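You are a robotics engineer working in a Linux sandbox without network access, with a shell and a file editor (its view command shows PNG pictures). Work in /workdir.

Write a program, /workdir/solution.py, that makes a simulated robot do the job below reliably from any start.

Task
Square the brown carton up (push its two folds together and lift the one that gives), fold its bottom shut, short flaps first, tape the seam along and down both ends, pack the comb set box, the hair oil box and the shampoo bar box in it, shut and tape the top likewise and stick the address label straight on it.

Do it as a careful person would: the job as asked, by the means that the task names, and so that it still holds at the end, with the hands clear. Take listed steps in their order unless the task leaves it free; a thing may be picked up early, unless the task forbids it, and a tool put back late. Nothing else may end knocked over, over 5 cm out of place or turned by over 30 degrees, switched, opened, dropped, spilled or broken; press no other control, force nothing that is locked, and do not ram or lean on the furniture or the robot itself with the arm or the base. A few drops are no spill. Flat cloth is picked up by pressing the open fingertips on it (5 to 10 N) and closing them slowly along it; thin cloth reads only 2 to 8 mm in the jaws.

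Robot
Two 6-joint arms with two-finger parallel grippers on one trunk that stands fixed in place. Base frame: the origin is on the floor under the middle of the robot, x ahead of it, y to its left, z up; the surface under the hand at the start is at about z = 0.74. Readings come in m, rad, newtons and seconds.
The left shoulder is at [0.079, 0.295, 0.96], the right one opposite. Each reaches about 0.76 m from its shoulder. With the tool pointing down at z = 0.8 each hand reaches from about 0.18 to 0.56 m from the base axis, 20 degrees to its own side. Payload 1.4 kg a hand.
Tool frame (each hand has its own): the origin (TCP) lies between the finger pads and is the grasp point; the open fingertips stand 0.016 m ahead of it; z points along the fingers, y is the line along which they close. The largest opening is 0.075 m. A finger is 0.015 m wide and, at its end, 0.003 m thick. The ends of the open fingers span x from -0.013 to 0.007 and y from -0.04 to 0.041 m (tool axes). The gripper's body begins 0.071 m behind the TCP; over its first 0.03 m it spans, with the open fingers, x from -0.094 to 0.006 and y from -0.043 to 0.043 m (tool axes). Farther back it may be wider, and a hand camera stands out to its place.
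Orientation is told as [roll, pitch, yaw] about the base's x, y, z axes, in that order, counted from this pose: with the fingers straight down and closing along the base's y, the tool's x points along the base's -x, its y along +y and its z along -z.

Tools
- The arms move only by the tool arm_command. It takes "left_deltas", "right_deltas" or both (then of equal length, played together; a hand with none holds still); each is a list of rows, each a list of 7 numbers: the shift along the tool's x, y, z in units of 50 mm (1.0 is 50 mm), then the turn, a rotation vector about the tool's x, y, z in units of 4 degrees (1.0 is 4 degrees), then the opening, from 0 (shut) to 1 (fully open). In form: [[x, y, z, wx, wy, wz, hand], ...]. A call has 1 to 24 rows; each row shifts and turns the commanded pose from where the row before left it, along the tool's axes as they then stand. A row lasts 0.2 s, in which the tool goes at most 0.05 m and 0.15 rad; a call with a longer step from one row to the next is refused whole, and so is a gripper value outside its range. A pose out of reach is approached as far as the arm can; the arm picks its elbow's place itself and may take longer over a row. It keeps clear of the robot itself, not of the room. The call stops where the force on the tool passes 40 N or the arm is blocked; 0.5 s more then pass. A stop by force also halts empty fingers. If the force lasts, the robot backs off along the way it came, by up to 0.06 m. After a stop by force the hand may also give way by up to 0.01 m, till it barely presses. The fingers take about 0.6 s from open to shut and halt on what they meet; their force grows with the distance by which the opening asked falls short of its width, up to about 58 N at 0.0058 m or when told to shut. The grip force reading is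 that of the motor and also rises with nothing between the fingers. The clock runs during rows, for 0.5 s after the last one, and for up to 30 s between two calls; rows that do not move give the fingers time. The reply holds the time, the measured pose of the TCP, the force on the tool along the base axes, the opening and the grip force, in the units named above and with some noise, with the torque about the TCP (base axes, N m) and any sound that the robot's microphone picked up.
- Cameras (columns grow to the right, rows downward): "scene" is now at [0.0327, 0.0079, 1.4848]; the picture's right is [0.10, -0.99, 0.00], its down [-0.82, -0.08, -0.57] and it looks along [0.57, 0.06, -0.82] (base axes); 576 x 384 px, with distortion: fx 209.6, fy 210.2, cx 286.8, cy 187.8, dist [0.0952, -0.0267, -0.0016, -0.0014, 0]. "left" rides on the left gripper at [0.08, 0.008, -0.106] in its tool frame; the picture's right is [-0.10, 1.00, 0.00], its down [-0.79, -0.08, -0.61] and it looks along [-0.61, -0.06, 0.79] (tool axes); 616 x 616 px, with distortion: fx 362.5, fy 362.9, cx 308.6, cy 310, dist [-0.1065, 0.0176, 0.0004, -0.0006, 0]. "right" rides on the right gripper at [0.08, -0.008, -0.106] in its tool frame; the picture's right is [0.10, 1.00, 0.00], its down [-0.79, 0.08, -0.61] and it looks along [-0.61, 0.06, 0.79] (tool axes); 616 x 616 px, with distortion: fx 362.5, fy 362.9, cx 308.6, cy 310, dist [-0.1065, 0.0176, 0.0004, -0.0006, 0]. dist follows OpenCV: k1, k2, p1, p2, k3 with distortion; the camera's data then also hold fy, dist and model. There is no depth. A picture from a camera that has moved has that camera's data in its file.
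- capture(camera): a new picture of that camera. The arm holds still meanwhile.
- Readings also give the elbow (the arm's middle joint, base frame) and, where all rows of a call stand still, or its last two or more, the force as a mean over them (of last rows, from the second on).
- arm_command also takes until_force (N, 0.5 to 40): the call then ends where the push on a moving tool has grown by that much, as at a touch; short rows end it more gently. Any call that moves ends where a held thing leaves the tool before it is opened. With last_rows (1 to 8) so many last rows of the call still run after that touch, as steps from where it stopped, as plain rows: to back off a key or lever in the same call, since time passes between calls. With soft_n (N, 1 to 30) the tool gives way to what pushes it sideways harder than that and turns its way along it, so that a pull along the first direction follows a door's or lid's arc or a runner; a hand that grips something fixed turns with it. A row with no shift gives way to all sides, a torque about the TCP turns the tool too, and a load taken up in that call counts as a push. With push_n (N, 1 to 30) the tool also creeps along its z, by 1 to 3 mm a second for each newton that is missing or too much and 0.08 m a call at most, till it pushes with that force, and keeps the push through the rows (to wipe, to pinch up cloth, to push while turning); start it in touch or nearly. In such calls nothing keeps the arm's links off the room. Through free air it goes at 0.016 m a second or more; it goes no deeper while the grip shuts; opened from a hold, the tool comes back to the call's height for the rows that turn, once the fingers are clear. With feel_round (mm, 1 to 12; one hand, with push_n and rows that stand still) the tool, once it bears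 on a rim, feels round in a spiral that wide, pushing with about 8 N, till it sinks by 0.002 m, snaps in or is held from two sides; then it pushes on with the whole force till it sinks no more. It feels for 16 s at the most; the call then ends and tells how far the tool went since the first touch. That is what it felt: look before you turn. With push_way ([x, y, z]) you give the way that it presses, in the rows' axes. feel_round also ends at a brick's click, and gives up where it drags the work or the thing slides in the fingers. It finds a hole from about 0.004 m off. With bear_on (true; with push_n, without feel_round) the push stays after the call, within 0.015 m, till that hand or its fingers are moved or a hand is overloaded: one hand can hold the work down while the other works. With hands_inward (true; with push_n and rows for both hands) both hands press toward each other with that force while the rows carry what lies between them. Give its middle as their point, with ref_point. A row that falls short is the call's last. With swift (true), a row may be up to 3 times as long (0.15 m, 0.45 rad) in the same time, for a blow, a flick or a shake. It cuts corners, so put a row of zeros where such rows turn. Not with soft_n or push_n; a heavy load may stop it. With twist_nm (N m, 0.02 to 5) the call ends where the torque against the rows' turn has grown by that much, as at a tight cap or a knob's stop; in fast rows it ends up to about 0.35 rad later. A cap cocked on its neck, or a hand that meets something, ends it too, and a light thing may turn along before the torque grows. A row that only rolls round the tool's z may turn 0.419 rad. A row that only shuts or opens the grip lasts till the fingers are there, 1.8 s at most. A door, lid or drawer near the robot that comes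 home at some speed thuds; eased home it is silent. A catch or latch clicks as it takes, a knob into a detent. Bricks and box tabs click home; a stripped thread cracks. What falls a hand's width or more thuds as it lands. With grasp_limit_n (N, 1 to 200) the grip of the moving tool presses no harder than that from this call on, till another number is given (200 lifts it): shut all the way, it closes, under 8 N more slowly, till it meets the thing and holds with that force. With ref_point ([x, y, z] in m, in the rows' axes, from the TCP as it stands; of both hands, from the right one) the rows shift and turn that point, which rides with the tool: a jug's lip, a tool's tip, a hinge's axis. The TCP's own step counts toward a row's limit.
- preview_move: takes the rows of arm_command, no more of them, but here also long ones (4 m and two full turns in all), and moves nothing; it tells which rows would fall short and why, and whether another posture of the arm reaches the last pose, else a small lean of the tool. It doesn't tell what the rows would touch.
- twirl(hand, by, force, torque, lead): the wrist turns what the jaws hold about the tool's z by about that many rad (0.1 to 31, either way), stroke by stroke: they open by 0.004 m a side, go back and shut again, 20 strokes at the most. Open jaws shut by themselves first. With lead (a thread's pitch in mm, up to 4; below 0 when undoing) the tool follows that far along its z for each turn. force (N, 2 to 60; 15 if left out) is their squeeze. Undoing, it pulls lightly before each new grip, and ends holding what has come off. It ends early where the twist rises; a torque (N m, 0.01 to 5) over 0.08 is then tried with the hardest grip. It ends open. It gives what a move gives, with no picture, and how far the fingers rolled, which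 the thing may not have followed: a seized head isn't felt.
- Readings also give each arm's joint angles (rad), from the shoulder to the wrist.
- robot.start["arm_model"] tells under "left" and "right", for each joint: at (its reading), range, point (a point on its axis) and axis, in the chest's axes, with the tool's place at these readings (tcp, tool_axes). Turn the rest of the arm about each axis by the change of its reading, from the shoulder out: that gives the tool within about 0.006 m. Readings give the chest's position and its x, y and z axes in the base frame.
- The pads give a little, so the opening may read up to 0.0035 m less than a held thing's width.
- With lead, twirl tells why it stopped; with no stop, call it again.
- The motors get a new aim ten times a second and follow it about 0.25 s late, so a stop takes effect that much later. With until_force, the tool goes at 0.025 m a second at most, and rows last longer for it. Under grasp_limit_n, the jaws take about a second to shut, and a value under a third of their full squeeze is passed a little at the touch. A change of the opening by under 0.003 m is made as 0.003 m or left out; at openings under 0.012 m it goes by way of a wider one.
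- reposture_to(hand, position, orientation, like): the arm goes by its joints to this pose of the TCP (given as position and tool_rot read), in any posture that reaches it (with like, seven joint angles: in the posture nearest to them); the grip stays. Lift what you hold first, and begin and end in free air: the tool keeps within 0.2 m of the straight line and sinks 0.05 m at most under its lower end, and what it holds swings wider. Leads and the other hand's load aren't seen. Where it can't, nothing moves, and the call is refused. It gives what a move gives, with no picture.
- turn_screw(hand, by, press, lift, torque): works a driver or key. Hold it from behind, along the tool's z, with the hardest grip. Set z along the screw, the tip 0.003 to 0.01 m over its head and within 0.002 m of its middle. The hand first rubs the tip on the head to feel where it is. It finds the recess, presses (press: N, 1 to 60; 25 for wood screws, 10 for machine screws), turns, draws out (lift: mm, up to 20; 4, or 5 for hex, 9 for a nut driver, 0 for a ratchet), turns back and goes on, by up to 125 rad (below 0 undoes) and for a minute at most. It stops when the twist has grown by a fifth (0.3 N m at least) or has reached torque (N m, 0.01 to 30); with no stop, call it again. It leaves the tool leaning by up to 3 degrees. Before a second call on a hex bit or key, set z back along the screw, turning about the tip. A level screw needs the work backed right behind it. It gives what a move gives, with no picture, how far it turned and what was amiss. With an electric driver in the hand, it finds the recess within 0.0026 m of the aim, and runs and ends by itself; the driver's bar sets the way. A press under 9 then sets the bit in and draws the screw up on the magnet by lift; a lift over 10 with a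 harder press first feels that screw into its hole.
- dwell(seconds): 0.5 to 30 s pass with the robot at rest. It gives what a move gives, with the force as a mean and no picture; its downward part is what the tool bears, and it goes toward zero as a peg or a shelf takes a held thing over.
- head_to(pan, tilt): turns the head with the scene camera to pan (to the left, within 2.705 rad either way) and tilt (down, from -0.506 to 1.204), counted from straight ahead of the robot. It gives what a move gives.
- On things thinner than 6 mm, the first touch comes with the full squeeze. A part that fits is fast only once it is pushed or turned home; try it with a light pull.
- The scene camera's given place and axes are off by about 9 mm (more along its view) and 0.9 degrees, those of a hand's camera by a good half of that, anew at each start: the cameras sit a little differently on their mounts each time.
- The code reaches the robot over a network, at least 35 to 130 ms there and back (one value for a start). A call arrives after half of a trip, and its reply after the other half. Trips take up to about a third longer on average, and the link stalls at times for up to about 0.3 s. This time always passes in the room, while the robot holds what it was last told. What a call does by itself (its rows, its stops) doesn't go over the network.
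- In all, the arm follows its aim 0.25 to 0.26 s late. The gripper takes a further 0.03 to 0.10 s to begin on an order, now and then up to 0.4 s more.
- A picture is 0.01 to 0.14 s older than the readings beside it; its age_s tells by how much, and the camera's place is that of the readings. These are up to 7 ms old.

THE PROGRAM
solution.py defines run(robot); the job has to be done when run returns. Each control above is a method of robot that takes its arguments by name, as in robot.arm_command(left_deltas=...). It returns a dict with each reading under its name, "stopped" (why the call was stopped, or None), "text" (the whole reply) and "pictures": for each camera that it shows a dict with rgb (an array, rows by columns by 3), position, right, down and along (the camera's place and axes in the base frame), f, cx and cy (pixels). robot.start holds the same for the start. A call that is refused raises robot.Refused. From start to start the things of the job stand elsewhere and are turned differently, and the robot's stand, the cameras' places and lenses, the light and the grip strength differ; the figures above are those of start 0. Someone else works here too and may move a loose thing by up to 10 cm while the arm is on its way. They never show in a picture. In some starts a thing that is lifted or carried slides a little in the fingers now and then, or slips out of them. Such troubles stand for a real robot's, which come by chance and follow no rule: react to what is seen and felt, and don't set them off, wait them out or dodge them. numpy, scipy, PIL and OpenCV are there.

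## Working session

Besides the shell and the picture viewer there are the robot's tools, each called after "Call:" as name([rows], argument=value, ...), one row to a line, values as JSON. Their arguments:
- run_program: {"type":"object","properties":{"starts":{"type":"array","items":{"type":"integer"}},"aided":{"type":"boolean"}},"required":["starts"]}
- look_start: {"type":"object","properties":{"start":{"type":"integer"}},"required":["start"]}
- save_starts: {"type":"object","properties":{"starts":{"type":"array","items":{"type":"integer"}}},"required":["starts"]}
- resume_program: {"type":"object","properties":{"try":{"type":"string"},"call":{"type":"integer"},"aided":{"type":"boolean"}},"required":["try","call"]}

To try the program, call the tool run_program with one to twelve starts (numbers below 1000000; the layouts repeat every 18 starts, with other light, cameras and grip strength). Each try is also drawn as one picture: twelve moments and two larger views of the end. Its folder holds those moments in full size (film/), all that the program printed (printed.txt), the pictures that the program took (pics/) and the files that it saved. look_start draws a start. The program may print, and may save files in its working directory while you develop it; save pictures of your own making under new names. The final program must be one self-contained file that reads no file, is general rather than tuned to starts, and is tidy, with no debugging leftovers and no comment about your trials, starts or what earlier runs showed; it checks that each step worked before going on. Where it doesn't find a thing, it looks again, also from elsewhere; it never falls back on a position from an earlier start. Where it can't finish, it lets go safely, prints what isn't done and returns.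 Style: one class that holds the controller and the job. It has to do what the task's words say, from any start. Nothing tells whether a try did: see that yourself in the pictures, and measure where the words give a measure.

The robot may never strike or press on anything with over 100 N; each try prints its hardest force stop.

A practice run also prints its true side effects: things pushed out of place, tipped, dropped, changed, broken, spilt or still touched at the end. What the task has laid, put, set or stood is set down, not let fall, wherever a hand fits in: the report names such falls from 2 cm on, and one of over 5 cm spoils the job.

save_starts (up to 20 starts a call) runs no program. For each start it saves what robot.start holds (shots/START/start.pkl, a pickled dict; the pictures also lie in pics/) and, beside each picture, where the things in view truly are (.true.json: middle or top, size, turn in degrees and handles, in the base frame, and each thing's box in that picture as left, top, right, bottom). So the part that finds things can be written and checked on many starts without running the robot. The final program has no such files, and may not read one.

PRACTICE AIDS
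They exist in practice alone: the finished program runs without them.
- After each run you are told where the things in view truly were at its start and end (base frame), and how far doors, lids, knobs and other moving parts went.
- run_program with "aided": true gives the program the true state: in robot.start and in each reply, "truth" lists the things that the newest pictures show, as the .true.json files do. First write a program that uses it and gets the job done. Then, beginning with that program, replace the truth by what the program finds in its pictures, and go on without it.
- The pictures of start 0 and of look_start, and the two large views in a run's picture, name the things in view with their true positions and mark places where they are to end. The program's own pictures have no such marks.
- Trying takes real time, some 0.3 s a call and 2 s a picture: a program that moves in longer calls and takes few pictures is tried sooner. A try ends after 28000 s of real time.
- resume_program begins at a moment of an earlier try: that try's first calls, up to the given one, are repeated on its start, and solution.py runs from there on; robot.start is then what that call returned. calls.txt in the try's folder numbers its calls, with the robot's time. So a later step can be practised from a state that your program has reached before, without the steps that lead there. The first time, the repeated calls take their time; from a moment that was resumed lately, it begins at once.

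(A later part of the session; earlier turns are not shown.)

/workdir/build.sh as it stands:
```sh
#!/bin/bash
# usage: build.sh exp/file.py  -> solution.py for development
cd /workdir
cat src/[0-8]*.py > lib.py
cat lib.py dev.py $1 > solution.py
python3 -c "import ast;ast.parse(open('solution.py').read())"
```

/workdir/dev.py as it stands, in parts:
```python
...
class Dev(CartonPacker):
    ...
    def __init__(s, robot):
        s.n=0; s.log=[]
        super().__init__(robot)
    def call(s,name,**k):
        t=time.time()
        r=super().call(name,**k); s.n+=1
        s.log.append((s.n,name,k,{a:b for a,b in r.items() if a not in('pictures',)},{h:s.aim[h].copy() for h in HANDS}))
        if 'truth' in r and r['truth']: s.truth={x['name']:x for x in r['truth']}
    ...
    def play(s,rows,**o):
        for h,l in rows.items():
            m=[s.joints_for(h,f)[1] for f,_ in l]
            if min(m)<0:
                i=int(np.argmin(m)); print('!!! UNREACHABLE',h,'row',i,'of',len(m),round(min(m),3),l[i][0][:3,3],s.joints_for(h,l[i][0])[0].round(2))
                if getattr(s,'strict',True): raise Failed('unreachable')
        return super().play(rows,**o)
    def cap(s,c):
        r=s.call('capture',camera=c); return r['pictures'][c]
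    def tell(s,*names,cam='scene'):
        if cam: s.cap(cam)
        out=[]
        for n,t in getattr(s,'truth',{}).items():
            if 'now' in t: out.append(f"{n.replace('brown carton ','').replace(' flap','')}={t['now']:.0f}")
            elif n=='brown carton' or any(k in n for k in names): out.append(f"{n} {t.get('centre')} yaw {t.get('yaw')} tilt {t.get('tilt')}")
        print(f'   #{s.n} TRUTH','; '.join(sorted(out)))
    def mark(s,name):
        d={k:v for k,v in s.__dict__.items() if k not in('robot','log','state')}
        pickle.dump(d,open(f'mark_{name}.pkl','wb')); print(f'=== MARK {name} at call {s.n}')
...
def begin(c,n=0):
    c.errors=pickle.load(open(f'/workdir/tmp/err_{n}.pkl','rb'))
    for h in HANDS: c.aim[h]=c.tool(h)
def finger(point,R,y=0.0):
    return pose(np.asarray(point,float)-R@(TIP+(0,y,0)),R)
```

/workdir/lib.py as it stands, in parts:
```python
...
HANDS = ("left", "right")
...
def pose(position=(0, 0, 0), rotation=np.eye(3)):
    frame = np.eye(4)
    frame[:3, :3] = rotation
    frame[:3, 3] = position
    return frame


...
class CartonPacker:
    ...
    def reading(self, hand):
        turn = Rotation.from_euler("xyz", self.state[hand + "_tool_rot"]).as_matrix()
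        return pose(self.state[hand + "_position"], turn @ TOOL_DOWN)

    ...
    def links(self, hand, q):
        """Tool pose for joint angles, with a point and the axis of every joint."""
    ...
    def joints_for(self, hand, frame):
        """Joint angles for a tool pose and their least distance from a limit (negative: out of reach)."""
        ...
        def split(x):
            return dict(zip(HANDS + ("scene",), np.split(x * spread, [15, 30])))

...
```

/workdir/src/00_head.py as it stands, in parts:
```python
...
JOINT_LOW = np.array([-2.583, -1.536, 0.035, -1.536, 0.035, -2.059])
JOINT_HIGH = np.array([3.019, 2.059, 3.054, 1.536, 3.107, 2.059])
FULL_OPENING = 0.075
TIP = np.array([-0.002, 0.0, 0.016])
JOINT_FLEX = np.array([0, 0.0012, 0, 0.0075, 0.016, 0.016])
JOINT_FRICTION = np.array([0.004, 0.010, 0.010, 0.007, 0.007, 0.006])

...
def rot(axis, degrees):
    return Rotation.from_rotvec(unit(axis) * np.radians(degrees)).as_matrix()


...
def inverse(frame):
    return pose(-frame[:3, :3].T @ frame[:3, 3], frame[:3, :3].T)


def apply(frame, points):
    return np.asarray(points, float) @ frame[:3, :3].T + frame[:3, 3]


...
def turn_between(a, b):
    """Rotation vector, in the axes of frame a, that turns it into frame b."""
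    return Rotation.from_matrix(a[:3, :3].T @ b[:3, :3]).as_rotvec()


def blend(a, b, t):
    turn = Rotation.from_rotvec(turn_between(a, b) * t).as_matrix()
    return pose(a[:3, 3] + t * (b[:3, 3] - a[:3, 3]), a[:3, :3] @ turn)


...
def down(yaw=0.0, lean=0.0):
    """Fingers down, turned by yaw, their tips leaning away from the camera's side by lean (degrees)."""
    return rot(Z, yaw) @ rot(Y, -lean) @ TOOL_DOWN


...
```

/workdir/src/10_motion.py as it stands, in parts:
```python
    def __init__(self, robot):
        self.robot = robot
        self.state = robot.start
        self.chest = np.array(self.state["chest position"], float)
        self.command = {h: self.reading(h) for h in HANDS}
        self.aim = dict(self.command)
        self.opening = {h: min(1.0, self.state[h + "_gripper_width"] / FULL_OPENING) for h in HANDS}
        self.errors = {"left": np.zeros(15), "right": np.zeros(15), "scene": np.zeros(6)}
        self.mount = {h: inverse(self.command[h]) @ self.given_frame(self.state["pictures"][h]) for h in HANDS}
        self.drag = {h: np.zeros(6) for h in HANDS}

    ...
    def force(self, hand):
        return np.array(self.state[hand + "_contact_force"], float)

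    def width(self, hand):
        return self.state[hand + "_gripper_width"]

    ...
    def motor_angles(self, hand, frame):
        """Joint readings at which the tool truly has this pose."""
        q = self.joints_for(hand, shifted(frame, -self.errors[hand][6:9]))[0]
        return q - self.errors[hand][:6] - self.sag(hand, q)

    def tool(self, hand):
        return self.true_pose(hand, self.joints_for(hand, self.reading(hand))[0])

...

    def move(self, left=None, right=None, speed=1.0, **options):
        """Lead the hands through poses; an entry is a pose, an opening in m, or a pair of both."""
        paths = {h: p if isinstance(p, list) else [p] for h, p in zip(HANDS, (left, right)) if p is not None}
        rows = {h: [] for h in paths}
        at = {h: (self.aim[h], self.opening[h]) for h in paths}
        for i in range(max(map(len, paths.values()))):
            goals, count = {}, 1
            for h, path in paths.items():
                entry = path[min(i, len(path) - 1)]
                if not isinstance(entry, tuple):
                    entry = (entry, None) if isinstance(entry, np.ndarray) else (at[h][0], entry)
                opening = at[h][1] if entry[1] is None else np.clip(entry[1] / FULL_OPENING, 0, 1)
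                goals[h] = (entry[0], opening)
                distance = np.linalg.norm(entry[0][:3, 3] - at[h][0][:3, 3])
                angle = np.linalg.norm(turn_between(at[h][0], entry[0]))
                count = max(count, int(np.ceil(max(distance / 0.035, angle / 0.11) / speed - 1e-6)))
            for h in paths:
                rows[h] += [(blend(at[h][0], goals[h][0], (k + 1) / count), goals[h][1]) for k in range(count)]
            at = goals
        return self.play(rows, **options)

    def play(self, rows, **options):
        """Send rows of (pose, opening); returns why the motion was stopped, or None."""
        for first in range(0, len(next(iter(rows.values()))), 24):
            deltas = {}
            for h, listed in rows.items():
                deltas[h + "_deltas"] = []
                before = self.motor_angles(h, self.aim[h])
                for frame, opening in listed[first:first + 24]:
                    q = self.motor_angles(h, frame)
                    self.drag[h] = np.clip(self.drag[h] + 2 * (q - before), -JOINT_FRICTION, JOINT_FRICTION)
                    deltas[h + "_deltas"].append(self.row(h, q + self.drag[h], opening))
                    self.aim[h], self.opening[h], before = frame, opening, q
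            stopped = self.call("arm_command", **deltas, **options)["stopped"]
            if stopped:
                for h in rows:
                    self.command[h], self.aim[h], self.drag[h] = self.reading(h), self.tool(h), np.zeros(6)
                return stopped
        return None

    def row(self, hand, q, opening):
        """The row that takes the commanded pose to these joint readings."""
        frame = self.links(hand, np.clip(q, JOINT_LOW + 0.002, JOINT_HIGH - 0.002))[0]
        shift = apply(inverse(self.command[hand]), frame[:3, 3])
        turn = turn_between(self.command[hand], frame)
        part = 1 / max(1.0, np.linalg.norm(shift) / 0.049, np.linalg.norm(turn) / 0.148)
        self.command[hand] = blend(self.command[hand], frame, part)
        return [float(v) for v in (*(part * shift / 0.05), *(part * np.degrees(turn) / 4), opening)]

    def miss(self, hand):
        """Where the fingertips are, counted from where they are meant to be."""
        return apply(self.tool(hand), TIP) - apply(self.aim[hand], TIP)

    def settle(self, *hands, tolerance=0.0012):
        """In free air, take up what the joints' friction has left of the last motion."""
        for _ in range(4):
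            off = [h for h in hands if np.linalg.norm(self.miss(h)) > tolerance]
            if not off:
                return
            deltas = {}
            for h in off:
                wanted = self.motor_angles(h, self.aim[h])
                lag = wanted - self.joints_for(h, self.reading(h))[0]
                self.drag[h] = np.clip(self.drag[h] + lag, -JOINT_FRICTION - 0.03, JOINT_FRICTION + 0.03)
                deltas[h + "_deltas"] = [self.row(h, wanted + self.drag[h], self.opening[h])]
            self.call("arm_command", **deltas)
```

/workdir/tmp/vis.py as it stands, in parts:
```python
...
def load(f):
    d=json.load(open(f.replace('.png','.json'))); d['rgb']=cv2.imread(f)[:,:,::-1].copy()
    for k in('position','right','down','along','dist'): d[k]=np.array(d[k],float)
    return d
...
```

View /workdir/tmp/m.png

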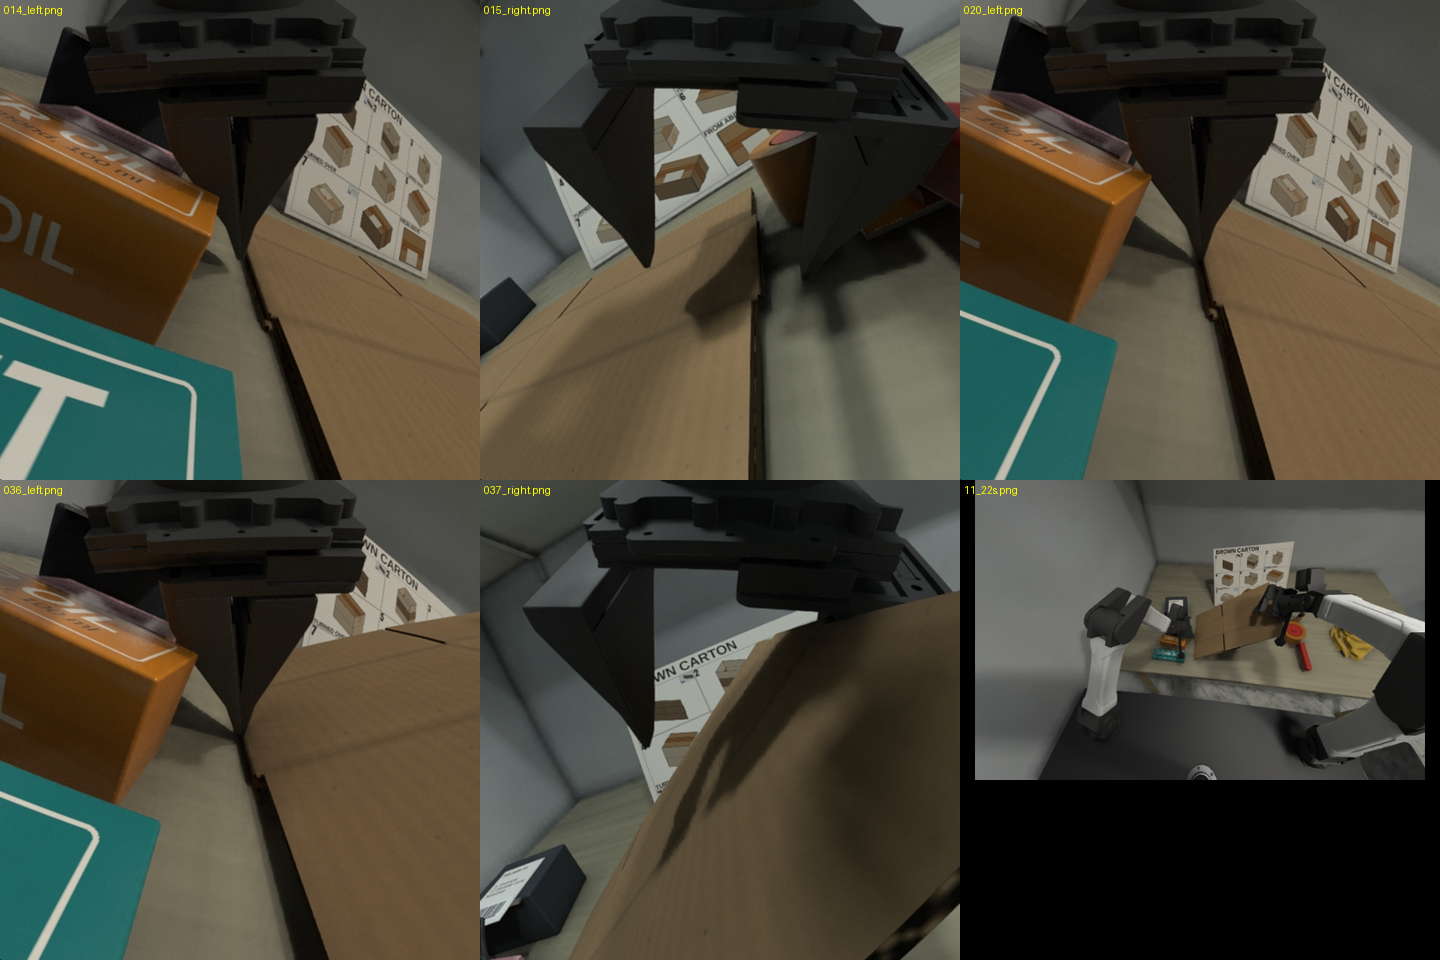

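```bash
cd /workdir/tmp && cat > kp.py <<'EOF'
from vis import *
import glob
class R_: start=pickle.load(open('/workdir/shots/0/start.pkl','rb'))
D=[]
for d in sys.argv[1:]:
  c=CartonPacker(R_); cmd=dict(c.command)
  for n,name,k,r,aim in pickle.load(open(d+'/log.pkl','rb')):
    if name!='arm_command': continue
    c.state=r
    for h in HANDS:
        for row in k.get(h+'_deltas',[]):
            cmd[h]=cmd[h]@pose(np.array(row[:3])*.05,Rotation.from_rotvec(np.radians(np.array(row[3:6])*4)).as_matrix())
        if h+'_deltas' not in k or r['stopped']: continue
        q=c.joints_for(h,c.reading(h))[0];qc=c.joints_for(h,cmd[h])[0]
        F,P,A=c.links(h,q)
        tau=np.sum(A*(np.cross(F[:3,3]-P,r[h+'_contact_force'])+r[h+'_torque']),1)
        D.append(np.r_[q-qc,tau])
D=np.array(D)
for j in range(6):
    a=np.polyfit(D[:,j],D[:,6+j],1); print(j,'kp',a,'res',np.std(np.polyval(a,D[:,j])-D[:,6+j]).round(3),'range',D[:,j].min().round(3),D[:,j].max().round(3))
EOF
python3 kp.py ../runs/008_start0; python3 kp.py ../runs/007_start1
```

```text
0 kp [78.5176  0.0711] res 0.317 range -0.089 0.004
1 kp [67.0965  0.0361] res 0.554 range -0.051 0.016
2 kp [60.8196 -0.0499] res 0.63 range -0.035 0.018
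3 kp [10.4969  0.1717] res 0.348 range -0.088 0.013
4 kp [12.243  -0.0579] res 0.187 range -0.036 0.152
5 kp [10.6674 -0.0138] res 0.083 range -0.093 0.01
0 kp [0.374  0.0905] res 0.348 range -0.308 0.129
1 kp [-0.3733  0.1229] res 0.523 range -0.27 0.436
2 kp [0.6281 0.0094] res 1.475 range -0.145 0.599
3 kp [0.0016 0.0721] res 1.065 range -0.352 -0.021
4 kp [-0.4829 -0.0376] res 0.119 range -0.178 0.027
5 kp [0.3207 0.0619] res 0.143 range -0.284 0.125
```

```bash
cd /workdir && python3 - <<'EOF'
s=open('src/10_motion.py').read()
a=s.index('    def move(self'); b=s.index('    def row(self')
new='''    def move(self, left=None, right=None, speed=1.0, **options):
        """Lead the hands through waypoints.

        A waypoint is a tool pose, an opening (m), a force for the fingertips to exert (N), or a tuple of these.
        """
        paths = {h: p if isinstance(p, list) else [p] for h, p in zip(HANDS, (left, right)) if p is not None}
        rows = {h: [] for h in paths}
        at = {h: (self.opening[h], self.push[h], self.aim[h]) for h in paths}
        for i in range(max(map(len, paths.values()))):
            goals, count = {h: list(at[h]) for h in paths}, 1
            for h, path in paths.items():
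                entry = path[min(i, len(path) - 1)]
                for part in entry if isinstance(entry, tuple) else (entry,):
                    goals[h][np.ndim(part)] = part
                size = max(np.linalg.norm(goals[h][2][:3, 3] - at[h][2][:3, 3]) / 0.035,
                           np.linalg.norm(turn_between(at[h][2], goals[h][2])) / 0.11)
                size += np.linalg.norm(goals[h][1] - at[h][1]) / 6
                count = max(count, int(np.ceil(size / speed - 1e-6)))
            for h in paths:
                for t in np.arange(1, count + 1) / count:
                    rows[h].append((goals[h][0], at[h][1] + t * (goals[h][1] - at[h][1]), blend(at[h][2], goals[h][2], t)))
            at = goals
        return self.play(rows, **options)

    def play(self, rows, **options):
        """Send rows of (opening, force, pose); returns why the motion was stopped, or None."""
        for first in range(0, len(next(iter(rows.values()))), 24):
            deltas = {}
            for h, listed in rows.items():
                deltas[h + "_deltas"] = []
                before = self.motor_angles(h, self.aim[h])
                for self.opening[h], self.push[h], self.aim[h] in listed[first:first + 24]:
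                    q = self.motor_angles(h, self.aim[h])
                    self.drag[h] = np.clip(self.drag[h] + 2 * (q - before), -JOINT_FRICTION, JOINT_FRICTION)
                    deltas[h + "_deltas"].append(self.row(h, q))
                    before = q
            stopped = self.call("arm_command", **deltas, **options)["stopped"]
            if stopped:
                for h in rows:
                    self.command[h], self.aim[h] = self.reading(h), self.tool(h)
                    self.drag[h], self.push[h] = np.zeros(6), np.zeros(3)
                return stopped
        return None

    def row(self, hand, q):
        """The row that commands these joint readings, with allowance for friction and for the force to exert."""
        frame, points, axes = self.links(hand, q)
        torques = np.sum(axes * np.cross(apply(frame, TIP) - points, self.push[hand]), axis=1)
        q = q + self.drag[hand] + torques / JOINT_STIFFNESS
        frame = self.links(hand, np.clip(q, JOINT_LOW + 0.002, JOINT_HIGH - 0.002))[0]
        shift = apply(inverse(self.command[hand]), frame[:3, 3])
        turn = turn_between(self.command[hand], frame)
        part = 1 / max(1.0, np.linalg.norm(shift) / 0.049, np.linalg.norm(turn) / 0.148)
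        self.command[hand] = blend(self.command[hand], frame, part)
        opening = np.clip(self.opening[hand] / FULL_OPENING, 0, 1)
        return [float(v) for v in (*(part * shift / 0.05), *(part * np.degrees(turn) / 4), opening)]

'''
c=s.index('    def miss(self')
s=s[:a]+new+s[c:]
s=s.replace("[self.row(h, wanted + self.drag[h], self.opening[h])]","[self.row(h, wanted)]")
open('src/10_motion.py','w').write(s)
s=open('src/00_head.py').read()
s=s.replace('self.opening = {h: min(1.0, self.state[h + "_gripper_width"] / FULL_OPENING) for h in HANDS}','self.opening = {h: self.width(h) for h in HANDS}\n        self.push = {h: np.zeros(3) for h in HANDS}')
s=s.replace("JOINT_FRICTION =","JOINT_STIFFNESS = np.array([80.0, 80.0, 80.0, 10.0, 10.0, 10.0])\nJOINT_FRICTION =")
open('src/00_head.py','w').write(s)
s=open('dev.py').read()
s=s.replace("for f,_ in l]","for _,_,f in l]").replace("l[i][0][:3,3],s.joints_for(h,l[i][0])","l[i][2][:3,3],s.joints_for(h,l[i][2])")
s=s.replace("""if 'now' in t: out.append(f"{n.replace('brown carton ','').replace(' flap','')}={t['now']:.0f}")""","""if 'now' in t: out.append(f"{''.join(w[0] for w in n.split()[2:4])}={t['now']:.1f}")""")
s=s.replace("'; '.join(sorted(out))","' '.join(sorted(out))")
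open('dev.py','w').write(s)
EOF
cat > exp/e4.py <<'EOF'
def experiment(c):
    begin(c); c.verbose=False
    C=pose((.486,-.035,.74),rot(Z,1)); Yc=C[:3,1]
    def L(y,z,out=14,x=-.01): return C@finger((x,y,z),rot(X,-out)@down(0,20))
    def R(y,z,out=20,x=-.02): return C@finger((x,y,z),rot(X,out)@down(0,25))
    def show():
        print('      tips',apply(inverse(C)@c.tool('left'),TIP).round(4),apply(inverse(C)@c.tool('right'),TIP).round(4),c.force('left'),c.force('right'))
    c.move(left=(L(.134,.12),0.),right=(R(-.306,.12),0.))
    c.move(left=L(.134,.02),right=R(-.306,.02));c.settle(*HANDS);show()
    c.move(left=(L(.134,.001),-2*Z),right=(R(-.306,.001),-2*Z),speed=.3);show()
    c.move(left=(L(.124,.001),-2*Z-3*Yc),right=(R(-.296,.001),-1*Z+3*Yc),speed=.2);show()
    c.cap('left');c.cap('right');c.tell()
    c.mark('touch')
    for f in (8,12,16,20,24,28):
        c.move(left=-(2+.3*f)*Z-.8*f*Yc,right=f*Yc,speed=.2);show()
        c.tell()
    c.cap('left');c.cap('right')
    c.call('dwell',seconds=5);show();c.tell()
EOF
./build.sh exp/e4.py && python3 tmp/fake.py 0 | grep -i -E "unre|error"
```

```text
Traceback (most recent call last):
  File "/workdir/tmp/fake.py", line 20, in <module>
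    g['run'](Fake(int(sys.argv[1]) if len(sys.argv)>1 else 0))
    ~~~~~~~~^^^^^^^^^^^^^^^^^^^^^^^^^^^^^^^^^^^^^^^^^^^^^^^^^^
  File "/workdir/solution.py", line 432, in run
    try: experiment(c)
         ~~~~~~~~~~^^^
  File "/workdir/solution.py", line 446, in experiment
    c.move(left=(L(.134,.12),0.),right=(R(-.306,.12),0.))
    ~~~~~~^^^^^^^^^^^^^^^^^^^^^^^^^^^^^^^^^^^^^^^^^^^^^^^
  File "/workdir/solution.py", line 192, in move
    at = {h: (self.opening[h], self.push[h], self.aim[h]) for h in paths}
                               ^^^^^^^^^
AttributeError: 'Dev' object has no attribute 'push'
```

Call:
run_program(starts=[0], aided=true)

```text
start 0: the program crashed; ended at 0 s after 0 calls; force stops 0; side effects: none; picture: runs/009_start0/film.png
truly, at the start (base frame, m): brown carton middle [0.486, -0.035, 0.742], turned -89.0 degrees; comb set box middle [0.358, 0.193, 0.753], turned -91.0 degrees; brown carton inside top [0.441, -0.036, 0.828], turned -89.0 degrees; hair oil box middle [0.429, 0.188, 0.76], turned -95.0 degrees; shampoo bar box middle [0.516, 0.18, 0.756], turned -90.0 degrees; address label middle [0.606, 0.202, 0.815], turned -81.0 degrees; brown carton left bottom flap middle [0.395, -0.002, 0.749], turned to 0.0 degrees (shut 90.0, open 0.0); brown carton front bottom flap middle [0.392, -0.037, 0.742], turned to 0.0 degrees (shut 90.0, open 0.0); brown carton back bottom flap middle [0.396, -0.207, 0.752], turned to 0.0 degrees (shut 90.0, open 0.0); brown carton left wall middle [0.485, 0.0, 0.749], turned to 2.0 degrees (shut 90.0, open 0.0); brown carton back wall middle [0.489, -0.205, 0.752], turned to 178.0 degrees (shut 90.0, open 0.0); label feeder middle [0.632, 0.206, 0.777], turned -81.0 degrees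; brown carton left top flap middle [0.575, 0.002, 0.749], turned to 0.0 degrees (shut 90.0, open 0.0); brown carton front top flap middle [0.58, -0.033, 0.742], turned to 0.0 degrees (shut 90.0, open 0.0); brown carton back top flap middle [0.583, -0.203, 0.752], turned to 0.0 degrees (shut 90.0, open 0.0)
truly, at the end (base frame, m): brown carton middle [0.486, -0.035, 0.742], turned -89.0 degrees; comb set box middle [0.358, 0.193, 0.753], turned -91.0 degrees; brown carton inside top [0.441, -0.036, 0.828], turned -89.0 degrees; hair oil box middle [0.429, 0.188, 0.76], turned -95.0 degrees; shampoo bar box middle [0.516, 0.18, 0.756], turned -90.0 degrees; address label middle [0.606, 0.202, 0.815], turned -81.0 degrees; brown carton left bottom flap middle [0.395, -0.002, 0.749], turned to 0.0 degrees (shut 90.0, open 0.0); brown carton front bottom flap middle [0.392, -0.037, 0.742], turned to 0.0 degrees (shut 90.0, open 0.0); brown carton back bottom flap middle [0.396, -0.207, 0.752], turned to 0.0 degrees (shut 90.0, open 0.0); brown carton left wall middle [0.485, 0.0, 0.749], turned to 2.0 degrees (shut 90.0, open 0.0); brown carton back wall middle [0.489, -0.205, 0.752], turned to 178.0 degrees (shut 90.0, open 0.0); label feeder middle [0.632, 0.206, 0.777], turned -81.0 degrees; brown carton left top flap middle [0.575, 0.002, 0.749], turned to 0.0 degrees (shut 90.0, open 0.0); brown carton front top flap middle [0.58, -0.033, 0.742], turned to 0.0 degrees (shut 90.0, open 0.0); brown carton back top flap middle [0.583, -0.203, 0.752], turned to 0.0 degrees (shut 90.0, open 0.0)
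truly, parts that move: brown carton left bottom flap turns from 90 (shut) to 0 (open) degrees: 0 at the start, 0 to 0 on the way, 0 at the end; brown carton front bottom flap turns from 90 (shut) to 0 (open) degrees: 0 at the start, 0 to 0 on the way, 0 at the end; brown carton back bottom flap turns from 90 (shut) to 0 (open) degrees: 0 at the start, 0 to 0 on the way, 0 at the end; brown carton left wall turns from 90 (shut) to 0 (open) degrees: 2 at the start, 2 to 2 on the way, 2 at the end; brown carton back wall turns from 90 (shut) to 0 (open) degrees: 178 at the start, 178 to 178 on the way, 178 at the end; brown carton left top flap turns from 90 (shut) to 0 (open) degrees: 0 at the start, 0 to 0 on the way, 0 at the end; brown carton front top flap turns from 90 (shut) to 0 (open) degrees: 0 at the start, 0 to 0 on the way, 0 at the end; brown carton back top flap turns from 90 (shut) to 0 (open) degrees: 0 at the start, 0 to 0 on the way, 0 at the end
Traceback (most recent call last):
  File "solution.py", line 432, in run
    try: experiment(c)
         ~~~~~~~~~~^^^
  File "solution.py", line 446, in experiment
    c.move(left=(L(.134,.12),0.),right=(R(-.306,.12),0.))
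    ~~~~~~^^^^^^^^^^^^^^^^^^^^^^^^^^^^^^^^^^^^^^^^^^^^^^^
  File "solution.py", line 192, in move
    at = {h: (self.opening[h], self.push[h], self.aim[h]) for h in paths}
                               ^^^^^^^^^
AttributeError: 'Dev' object has no attribute 'push'
```

```bash
cd /workdir && python3 - <<'EOF'
s=open('src/10_motion.py').read()
s=s.replace('self.opening = {h: min(1.0, self.state[h + "_gripper_width"] / FULL_OPENING) for h in HANDS}','self.opening = {h: self.width(h) for h in HANDS}\n        self.push = {h: np.zeros(3) for h in HANDS}')
open('src/10_motion.py','w').write(s)
EOF
cat > b.sh <<'EOF'
#!/bin/bash
# build + dry run
cd /workdir; ./build.sh $1 && OMP_NUM_THREADS=1 python3 tmp/fake.py ${2:-0} 2>&1 | grep -E "UNREACH|Error|line " | cut -c1-200 | head -${3:-12}; echo built
EOF
chmod +x b.sh; ./b.sh exp/e4.py
```

```text
built
```

Call:
run_program(starts=[0], aided=true)

```text
start 0: the program ran to its end; ended at 24 s after 26 calls; force stops 0; side effects: post carton is still touched; post carton right is still touched; post carton left is still touched; picture: runs/010_start0/film.png
truly, at the start (base frame, m): brown carton middle [0.486, -0.035, 0.742], turned -89.0 degrees; comb set box middle [0.358, 0.193, 0.753], turned -91.0 degrees; brown carton inside top [0.441, -0.036, 0.828], turned -89.0 degrees; hair oil box middle [0.429, 0.188, 0.76], turned -95.0 degrees; shampoo bar box middle [0.516, 0.18, 0.756], turned -90.0 degrees; address label middle [0.606, 0.202, 0.815], turned -81.0 degrees; brown carton left bottom flap middle [0.395, -0.002, 0.749], turned to 0.0 degrees (shut 90.0, open 0.0); brown carton front bottom flap middle [0.392, -0.037, 0.742], turned to 0.0 degrees (shut 90.0, open 0.0); brown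 carton back bottom flap middle [0.396, -0.207, 0.752], turned to 0.0 degrees (shut 90.0, open 0.0); brown carton left wall middle [0.485, 0.0, 0.749], turned to 2.0 degrees (shut 90.0, open 0.0); brown carton back wall middle [0.489, -0.205, 0.752], turned to 178.0 degrees (shut 90.0, open 0.0); label feeder middle [0.632, 0.206, 0.777], turned -81.0 degrees; brown carton left top flap middle [0.575, 0.002, 0.749], turned to 0.0 degrees (shut 90.0, open 0.0); brown carton front top flap middle [0.58, -0.033, 0.742], turned to 0.0 degrees (shut 90.0, open 0.0); brown carton back top flap middle [0.583, -0.203, 0.752], turned to 0.0 degrees (shut 90.0, open 0.0)
truly, at the end (base frame, m): brown carton middle [0.486, -0.037, 0.742], turned -89.0 degrees; comb set box middle [0.358, 0.193, 0.753], turned -91.0 degrees; brown carton inside top [0.441, -0.039, 0.828], turned -89.0 degrees; hair oil box middle [0.429, 0.188, 0.76], turned -95.0 degrees; shampoo bar box middle [0.516, 0.18, 0.756], turned -90.0 degrees; address label middle [0.606, 0.202, 0.815], turned -81.0 degrees; red tape gun middle [0.493, -0.409, 0.769], turned -3.0 degrees; brown carton left wall middle [0.485, -0.002, 0.749], turned to 2.0 degrees (shut 90.0, open 0.0); brown carton right wall middle [0.491, -0.243, 0.745], turned to 2.0 degrees (shut 90.0, open 0.0); brown carton right bottom flap middle [0.401, -0.245, 0.745], turned to -0.0 degrees (shut 90.0, open 0.0); brown carton left bottom flap middle [0.395, -0.005, 0.749], turned to 0.0 degrees (shut 90.0, open 0.0); brown carton back wall middle [0.49, -0.207, 0.752], turned to 178.0 degrees (shut 90.0, open 0.0); brown carton left top flap middle [0.575, 0.0, 0.749], turned to 0.0 degrees (shut 90.0, open 0.0); brown carton back bottom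 flap middle [0.396, -0.21, 0.752], turned to 0.0 degrees (shut 90.0, open 0.0); brown carton front bottom flap middle [0.392, -0.04, 0.742], turned to 0.0 degrees (shut 90.0, open 0.0); brown carton back top flap middle [0.584, -0.205, 0.752], turned to 0.0 degrees (shut 90.0, open 0.0)
truly, parts that move: brown carton left bottom flap turns from 90 (shut) to 0 (open) degrees: 0 at the start, 0 to 0 on the way, 0 at the end; brown carton front bottom flap turns from 90 (shut) to 0 (open) degrees: 0 at the start, 0 to 0 on the way, 0 at the end; brown carton back bottom flap turns from 90 (shut) to 0 (open) degrees: 0 at the start, 0 to 0 on the way, 0 at the end; brown carton left wall turns from 90 (shut) to 0 (open) degrees: 2 at the start, 2 to 2 on the way, 2 at the end; brown carton back wall turns from 90 (shut) to 0 (open) degrees: 178 at the start, 178 to 178 on the way, 178 at the end; brown carton left top flap turns from 90 (shut) to 0 (open) degrees: 0 at the start, 0 to 0 on the way, 0 at the end; brown carton front top flap turns from 90 (shut) to 0 (open) degrees: 0 at the start, 0 to 0 on the way, 0 at the end; brown carton back top flap turns from 90 (shut) to 0 (open) degrees: 0 at the start, 0 to 0 on the way, 0 at the end
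      tips [-0.0107  0.1341  0.0192] [-0.0196 -0.3051  0.0198] [-3.1  1.  -0.2] [-3.3  0.9  4.9]
      tips [-0.0136  0.1358  0.003 ] [-0.0169 -0.3026  0.0102] [-1.   0.7  6.4] [-1.5  0.7  7.7]
      tips [-0.0129  0.1167  0.0037] [-0.0225 -0.2929  0.0043] [-0.6  3.1  2.4] [-0.6 -3.8  2.7]
   #10 TRUTH bb=0.0 brown carton [0.486, -0.038, 0.742] yaw -89.0 tilt 0 bw=178.0 fb=0.0 ft=0.0 lb=0.0 lt=0.0 lw=2.0 rb=-0.0 rw=2.0
=== MARK touch at call 10
      tips [-0.0135  0.1157  0.0033] [-0.0226 -0.2911  0.0043] [-0.6  5.8  7. ] [-3.1 -6.7  2.9]
   #12 TRUTH bb=0.0 brown carton [0.486, -0.038, 0.742] yaw -89.0 tilt 0 bw=178.0 fb=0.0 ft=0.0 lb=0.0 lt=0.0 lw=2.0 rb=-0.0 rw=2.0
      tips [-0.0138  0.1145  0.0035] [-0.0227 -0.2897  0.0044] [-1.3  8.2  7.7] [  0.  -12.    2.4]
   #14 TRUTH bb=0.0 brown carton [0.486, -0.038, 0.742] yaw -89.0 tilt 0 bt=0.0 bw=178.0 fb=0.0 lb=0.0 lt=0.0 lw=2.0 rb=-0.0 rw=2.0
      tips [-0.0139  0.1132  0.0038] [-0.0237 -0.2878  0.0046] [-2.2 13.5  8.3] [  1.4 -17.4   1.3]
   #16 TRUTH bb=0.0 brown carton [0.486, -0.038, 0.742] yaw -89.0 tilt 0 bt=0.0 bw=178.0 fb=0.0 lb=0.0 lt=0.0 lw=2.0 rb=-0.0 rw=2.0
      tips [-0.0143  0.1121  0.0038] [-0.0241 -0.2864  0.0044] [-1.6 14.9  9.8] [ -0.8 -19.1   1.8]
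   #18 TRUTH bb=0.0 brown carton [0.486, -0.038, 0.742] yaw -89.0 tilt 0 bt=0.0 bw=178.0 fb=0.0 lb=0.0 lt=0.0 lw=2.0 rb=-0.0 rw=2.0
      tips [-0.0144  0.1111  0.0039] [-0.0244 -0.2848  0.0048] [-5.3 18.1 10.2] [ -1.4 -22.3   3.1]
   #20 TRUTH bb=0.0 brown carton [0.486, -0.037, 0.742] yaw -89.0 tilt 0 bt=0.0 bw=178.0 fb=0.0 lb=0.0 lt=0.0 lw=2.0 rb=-0.0 rw=2.0
      tips [-0.0147  0.1099  0.0043] [-0.0247 -0.2835  0.0048] [-2.1 20.4 11.2] [ -1.5 -26.7   2.4]
   #22 TRUTH bb=0.0 brown carton [0.486, -0.037, 0.742] yaw -89.0 tilt 0 bt=0.0 bw=178.0 fb=0.0 lb=0.0 lt=0.0 lw=2.0 rb=-0.0 rw=2.0
      tips [-0.0147  0.1099  0.0043] [-0.0247 -0.2836  0.0047] [-1.9 20.3 10.3] [ -1.5 -25.8   1.8]
   #26 TRUTH bb=0.0 brown carton [0.486, -0.037, 0.742] yaw -89.0 tilt 0 bt=0.0 bw=178.0 fb=0.0 lb=0.0 lt=0.0 lw=2.0 rb=-0.0 rw=2.0
```

```bash
cd /workdir && cat > exp/e4.py <<'EOF'
def experiment(c):
    c.load('/workdir/runs/010_start0/mark_touch.pkl'); c.verbose=False
    C=pose((.486,-.035,.74),rot(Z,1)); Yc=C[:3,1]
    def L(y,z,out=14,x=-.01): return C@finger((x,y,z),rot(X,-out)@down(0,20))
    def R(y,z,out=20,x=-.02): return C@finger((x,y,z),rot(X,out)@down(0,25))
    def show(tag=''):
        c.cap('scene');t=c.truth
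        w=[t[k]['now'] for k in t if k.endswith('wall')]; w=min(min(w),180-max(w))
        print(tag,'tips',apply(inverse(C)@c.tool('left'),TIP)[1:].round(4),apply(inverse(C)@c.tool('right'),TIP)[1:].round(4),c.force('left'),c.force('right'),'ANGLE',round(w,1),t['brown carton']['centre'],t['brown carton']['tilt'])
        return w
    f=22
    for zl,zr in((.001,.001),(.001,.009),(.005,.009),(.005,.012)):
        c.move(left=(L(.132,zl),0*Z),right=(R(-.304,zr),0*Z),speed=.3);c.settle(*HANDS);show(f'set {zl} {zr}')
        c.move(left=(L(.124,zl),-3*Yc),right=(R(-.296,zr),3*Yc),speed=.2)
        c.move(left=-f*Yc-2*Z,right=f*Yc,speed=.3);w=show('push')
        for dz in(.008,.02,.04):
            if w>4: break
            c.move(right=R(-.294,zr+dz),speed=.2);w=show(dz)
        if w>4: break
        c.move(right=R(-.296,zr),speed=.2)
        c.move(left=-3*Yc,right=3*Yc,speed=.4)
    c.cap('left');c.cap('right')
EOF
./b.sh exp/e4.py; cat runs/010_start0/calls.txt | head -14
```

```text
built
1 2.9 s arm_command
2 4.0 s arm_command
3 4.9 s arm_command
4 5.7 s arm_command
5 6.4 s arm_command
6 7.6 s arm_command
7 9.2 s arm_command
8 9.2 s capture
9 9.3 s capture
10 9.3 s capture
11 10.9 s arm_command
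12 10.9 s capture
13 12.3 s arm_command
14 12.4 s capture
```

Call:
resume_program(try="010_start0", call=10, aided=true)

```text
start 0: the program crashed; ended at 9 s after 0 calls; force stops 0; side effects: post carton is still touched; post carton right is still touched; picture: runs/011_start0/film.png
truly, at the start (base frame, m): brown carton middle [0.486, -0.035, 0.742], turned -89.0 degrees; comb set box middle [0.358, 0.193, 0.753], turned -91.0 degrees; brown carton inside top [0.441, -0.036, 0.828], turned -89.0 degrees; hair oil box middle [0.429, 0.188, 0.76], turned -95.0 degrees; shampoo bar box middle [0.516, 0.18, 0.756], turned -90.0 degrees; address label middle [0.606, 0.202, 0.815], turned -81.0 degrees; brown carton left bottom flap middle [0.395, -0.002, 0.749], turned to 0.0 degrees (shut 90.0, open 0.0); brown carton front bottom flap middle [0.392, -0.037, 0.742], turned to 0.0 degrees (shut 90.0, open 0.0); brown carton back bottom flap middle [0.396, -0.207, 0.752], turned to 0.0 degrees (shut 90.0, open 0.0); brown carton left wall middle [0.485, 0.0, 0.749], turned to 2.0 degrees (shut 90.0, open 0.0); brown carton back wall middle [0.489, -0.205, 0.752], turned to 178.0 degrees (shut 90.0, open 0.0); label feeder middle [0.632, 0.206, 0.777], turned -81.0 degrees; brown carton left top flap middle [0.575, 0.002, 0.749], turned to 0.0 degrees (shut 90.0, open 0.0); brown carton front top flap middle [0.58, -0.033, 0.742], turned to 0.0 degrees (shut 90.0, open 0.0); brown carton back top flap middle [0.583, -0.203, 0.752], turned to 0.0 degrees (shut 90.0, open 0.0)
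truly, at the end (base frame, m): brown carton middle [0.486, -0.038, 0.742], turned -89.0 degrees; comb set box middle [0.358, 0.193, 0.753], turned -91.0 degrees; brown carton inside top [0.441, -0.039, 0.829], turned -89.0 degrees; hair oil box middle [0.429, 0.188, 0.76], turned -95.0 degrees; shampoo bar box middle [0.516, 0.18, 0.756], turned -90.0 degrees; address label middle [0.606, 0.202, 0.815], turned -81.0 degrees; red tape gun middle [0.493, -0.409, 0.769], turned -3.0 degrees; brown carton left wall middle [0.485, -0.003, 0.749], turned to 2.0 degrees (shut 90.0, open 0.0); brown carton right wall middle [0.491, -0.243, 0.745], turned to 2.0 degrees (shut 90.0, open 0.0); brown carton right bottom flap middle [0.401, -0.245, 0.745], turned to -0.0 degrees (shut 90.0, open 0.0); brown carton left bottom flap middle [0.395, -0.005, 0.749], turned to 0.0 degrees (shut 90.0, open 0.0); brown carton back wall middle [0.49, -0.208, 0.752], turned to 178.0 degrees (shut 90.0, open 0.0); brown carton left top flap middle [0.575, -0.001, 0.749], turned to 0.0 degrees (shut 90.0, open 0.0); brown carton back bottom flap middle [0.396, -0.21, 0.752], turned to 0.0 degrees (shut 90.0, open 0.0); brown carton front bottom flap middle [0.392, -0.04, 0.742], turned to 0.0 degrees (shut 90.0, open 0.0); brown carton front top flap middle [0.579, -0.036, 0.742], turned to 0.0 degrees (shut 90.0, open 0.0)
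truly, parts that move: brown carton left bottom flap turns from 90 (shut) to 0 (open) degrees: 0 at the start, 0 to 0 on the way, 0 at the end; brown carton front bottom flap turns from 90 (shut) to 0 (open) degrees: 0 at the start, 0 to 0 on the way, 0 at the end; brown carton back bottom flap turns from 90 (shut) to 0 (open) degrees: 0 at the start, 0 to 0 on the way, 0 at the end; brown carton left wall turns from 90 (shut) to 0 (open) degrees: 2 at the start, 2 to 2 on the way, 2 at the end; brown carton back wall turns from 90 (shut) to 0 (open) degrees: 178 at the start, 178 to 178 on the way, 178 at the end; brown carton left top flap turns from 90 (shut) to 0 (open) degrees: 0 at the start, 0 to 0 on the way, 0 at the end; brown carton front top flap turns from 90 (shut) to 0 (open) degrees: 0 at the start, 0 to 0 on the way, 0 at the end; brown carton back top flap turns from 90 (shut) to 0 (open) degrees: 0 at the start, 0 to 0 on the way, 0 at the end
Traceback (most recent call last):
  File "solution.py", line 432, in run
    c=Dev(robot)
  File "solution.py", line 394, in __init__
    super().__init__(robot)
    ~~~~~~~~~~~~~~~~^^^^^^^
  File "solution.py", line 99, in __init__
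    self.mount = {h: inverse(self.command[h]) @ self.given_frame(self.state["pictures"][h]) for h in HANDS}
                                                                 ~~~~~~~~~~~~~~~~~~~~~~^^^
KeyError: 'left'
```

```bash
cd /workdir && python3 - <<'EOF'
s=open('dev.py').read()
s=s.replace("""        s.n=0; s.log=[]
        super().__init__(robot)""","""        s.n=0; s.log=[]
        if 'RESUME' in globals():
            s.robot=robot; s.state=robot.start
            run_,name=RESUME.split(); s.load(f'/workdir/runs/{run_}/mark_{name}.pkl')
            if hasattr(robot,'st'): robot.st=dict(s.state)
        else: super().__init__(robot)""")
s=s.replace("not in('robot','log','state')}","not in('robot','log','verbose')}; d['state']={k:v for k,v in s.state.items() if k!='pictures'}")
open('dev.py','w').write(s)
EOF
sed -i "s#^def experiment(c):#RESUME='010_start0 touch'\ndef experiment(c):#; s#c.load('/workdir/runs/010_start0/mark_touch.pkl'); ##" exp/e4.py; ./b.sh exp/e4.py
```

```text
built
```

Call:
resume_program(try="010_start0", call=10, aided=true)

```text
start 0: the program ran to its end; ended at 73 s after 70 calls; force stops 0; side effects: none; picture: runs/012_start0/film.png
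truly, at the start (base frame, m): brown carton middle [0.486, -0.035, 0.742], turned -89.0 degrees; comb set box middle [0.358, 0.193, 0.753], turned -91.0 degrees; brown carton inside top [0.441, -0.036, 0.828], turned -89.0 degrees; hair oil box middle [0.429, 0.188, 0.76], turned -95.0 degrees; shampoo bar box middle [0.516, 0.18, 0.756], turned -90.0 degrees; address label middle [0.606, 0.202, 0.815], turned -81.0 degrees; brown carton left bottom flap middle [0.395, -0.002, 0.749], turned to 0.0 degrees (shut 90.0, open 0.0); brown carton front bottom flap middle [0.392, -0.037, 0.742], turned to 0.0 degrees (shut 90.0, open 0.0); brown carton back bottom flap middle [0.396, -0.207, 0.752], turned to 0.0 degrees (shut 90.0, open 0.0); brown carton left wall middle [0.485, 0.0, 0.749], turned to 2.0 degrees (shut 90.0, open 0.0); brown carton back wall middle [0.489, -0.205, 0.752], turned to 178.0 degrees (shut 90.0, open 0.0); label feeder middle [0.632, 0.206, 0.777], turned -81.0 degrees; brown carton left top flap middle [0.575, 0.002, 0.749], turned to 0.0 degrees (shut 90.0, open 0.0); brown carton front top flap middle [0.58, -0.033, 0.742], turned to 0.0 degrees (shut 90.0, open 0.0); brown carton back top flap middle [0.583, -0.203, 0.752], turned to 0.0 degrees (shut 90.0, open 0.0)
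truly, at the end (base frame, m): brown carton middle [0.486, 0.014, 0.742], turned -91.0 degrees; comb set box middle [0.357, 0.219, 0.753], turned -90.0 degrees; brown carton inside top [0.442, 0.015, 0.829], turned -91.0 degrees; hair oil box middle [0.429, 0.204, 0.76], turned -94.0 degrees; shampoo bar box middle [0.516, 0.18, 0.756], turned -90.0 degrees; address label middle [0.606, 0.202, 0.815], turned -81.0 degrees; brown carton left wall middle [0.487, 0.049, 0.749], turned to 2.0 degrees (shut 90.0, open 0.0); brown carton left bottom flap middle [0.397, 0.051, 0.749], turned to 0.1 degrees (shut 90.0, open 0.0); brown carton front bottom flap middle [0.393, 0.016, 0.742], turned to -0.0 degrees (shut 90.0, open 0.0); brown carton left top flap middle [0.577, 0.047, 0.749], turned to 0.0 degrees (shut 90.0, open 0.0); red tape gun middle [0.496, -0.413, 0.769], turned -3.0 degrees; brown carton front top flap middle [0.58, 0.012, 0.742], turned to -0.0 degrees (shut 90.0, open 0.0); brown carton right wall middle [0.482, -0.191, 0.745], turned to 2.0 degrees (shut 90.0, open 0.0); brown carton right bottom flap middle [0.392, -0.189, 0.745], turned to 0.0 degrees (shut 90.0, open 0.0); brown carton back wall middle [0.483, -0.156, 0.752], turned to 178.0 degrees (shut 90.0, open 0.0); brown carton back bottom flap middle [0.389, -0.154, 0.752], turned to 0.0 degrees (shut 90.0, open 0.0)
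truly, parts that move: brown carton left bottom flap turns from 90 (shut) to 0 (open) degrees: 0 at the start, 0 to 0.1 on the way, 0.1 at the end; brown carton front bottom flap turns from 90 (shut) to 0 (open) degrees: 0 at the start, 0 to 0 on the way, -0 at the end; brown carton back bottom flap turns from 90 (shut) to 0 (open) degrees: 0 at the start, 0 to 0 on the way, 0 at the end; brown carton left wall turns from 90 (shut) to 0 (open) degrees: 2 at the start, 2 to 2 on the way, 2 at the end; brown carton back wall turns from 90 (shut) to 0 (open) degrees: 178 at the start, 178 to 178 on the way, 178 at the end; brown carton left top flap turns from 90 (shut) to 0 (open) degrees: 0 at the start, 0 to 0 on the way, 0 at the end; brown carton front top flap turns from 90 (shut) to 0 (open) degrees: 0 at the start, 0 to 0 on the way, -0 at the end; brown carton back top flap turns from 90 (shut) to 0 (open) degrees: 0 at the start, 0 to 0 on the way, 0 at the end
set 0.001 0.001 tips [0.1283 0.0033] [-0.3033  0.0036] [ 1.4 -2.5  1.5] [0.8 0.3 4.9] ANGLE 2.0 [0.486, -0.038, 0.742] 0
push tips [0.107  0.0072] [-0.288   0.0046] [-3.7 21.3  2.4] [  2.9 -21.3   0.4] ANGLE 2.0 [0.486, -0.04, 0.742] 0
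0.008 tips [0.1082 0.0068] [-0.2869  0.0055] [-3.7 22.7  3.7] [ -1.5 -22.1  -1.3] ANGLE 2.0 [0.484, -0.039, 0.742] 0
0.02 tips [0.1083 0.0068] [-0.2866  0.018 ] [-4.1 21.7  3.1] [ -1.1 -21.7  -2. ] ANGLE 2.0 [0.484, -0.039, 0.746] 2
0.04 tips [0.1084 0.0067] [-0.2851  0.043 ] [-3.9 21.4  2.9] [ -0.5 -19.2  -0.6] ANGLE 2.0 [0.484, -0.039, 0.753] 5
set 0.001 0.009 tips [0.1297 0.0032] [-0.3047  0.0096] [ 2.4 -3.2  0.9] [-0.9 -0.5 -1.5] ANGLE 2.0 [0.485, -0.039, 0.742] 0
push tips [0.1112 0.0062] [-0.2837  0.0081] [-2.6 20.9  3.1] [  1.  -20.8  -1. ] ANGLE 2.0 [0.485, -0.036, 0.742] 0
0.008 tips [0.1116 0.0062] [-0.2834  0.012 ] [-2.7 21.4  3.6] [  0.5 -21.8  -3.8] ANGLE 2.0 [0.484, -0.036, 0.743] 1
0.02 tips [0.1117 0.0062] [-0.2829  0.0256] [-1.6 20.2  2.9] [ -0.7 -20.9  -2.4] ANGLE 2.0 [0.484, -0.036, 0.747] 2
0.04 tips [0.1117 0.0062] [-0.2812  0.0501] [-3.4 21.6  3.1] [ -1.6 -19.6  -0.4] ANGLE 2.0 [0.485, -0.035, 0.754] 6
set 0.005 0.009 tips [0.133  0.0057] [-0.3041  0.0085] [ 1.7 -1.3 -0.3] [ 1.2 -0.2 -0.6] ANGLE 2.0 [0.485, -0.036, 0.742] 0
push tips [0.0036 0.0555] [-0.1832  0.0335] [-5.5  2.3  1.8] [0.7 0.  0.6] ANGLE 2.0 [0.492, 0.018, 0.742] 0
0.008 tips [0.0018 0.0567] [-0.1821  0.036 ] [-0.8  0.9  0. ] [ 0.1 -0.9 -2.1] ANGLE 2.0 [0.492, 0.018, 0.742] 0
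0.02 tips [0.0018 0.0567] [-0.1821  0.0519] [-1.2  0.5 -0.3] [ 1.1  0.2 -2.1] ANGLE 2.0 [0.492, 0.018, 0.742] 0
0.04 tips [0.0017 0.0568] [-0.1819  0.072 ] [-1.1  1.2  0.9] [-0.5  0.2 -1.2] ANGLE 2.0 [0.492, 0.018, 0.742] 0
set 0.005 0.012 tips [0.1283 0.0108] [-0.3048  0.0138] [-0.8 -2.6  6.6] [ 2.8 -1.1 -0.8] ANGLE 2.0 [0.489, 0.019, 0.742] 0
push tips [0.0021 0.056 ] [-0.185   0.0378] [-3.4  1.9  1.5] [-3.7  0.8  2.1] ANGLE 2.0 [0.489, 0.015, 0.742] 0
0.008 tips [0.0017 0.0564] [-0.1818  0.0386] [-1.6  0.4  0.3] [ 0.9 -0.7 -1.5] ANGLE 2.0 [0.489, 0.015, 0.742] 0
0.02 tips [0.0019 0.0563] [-0.182   0.0538] [-2.6  1.   0.2] [-1.1  0.  -2.2] ANGLE 2.0 [0.489, 0.015, 0.742] 0
0.04 tips [0.0018 0.0564] [-0.1825  0.0747] [-2.6  1.9  0.3] [ 0.4  0.  -2.9] ANGLE 2.0 [0.489, 0.015, 0.742] 0
```

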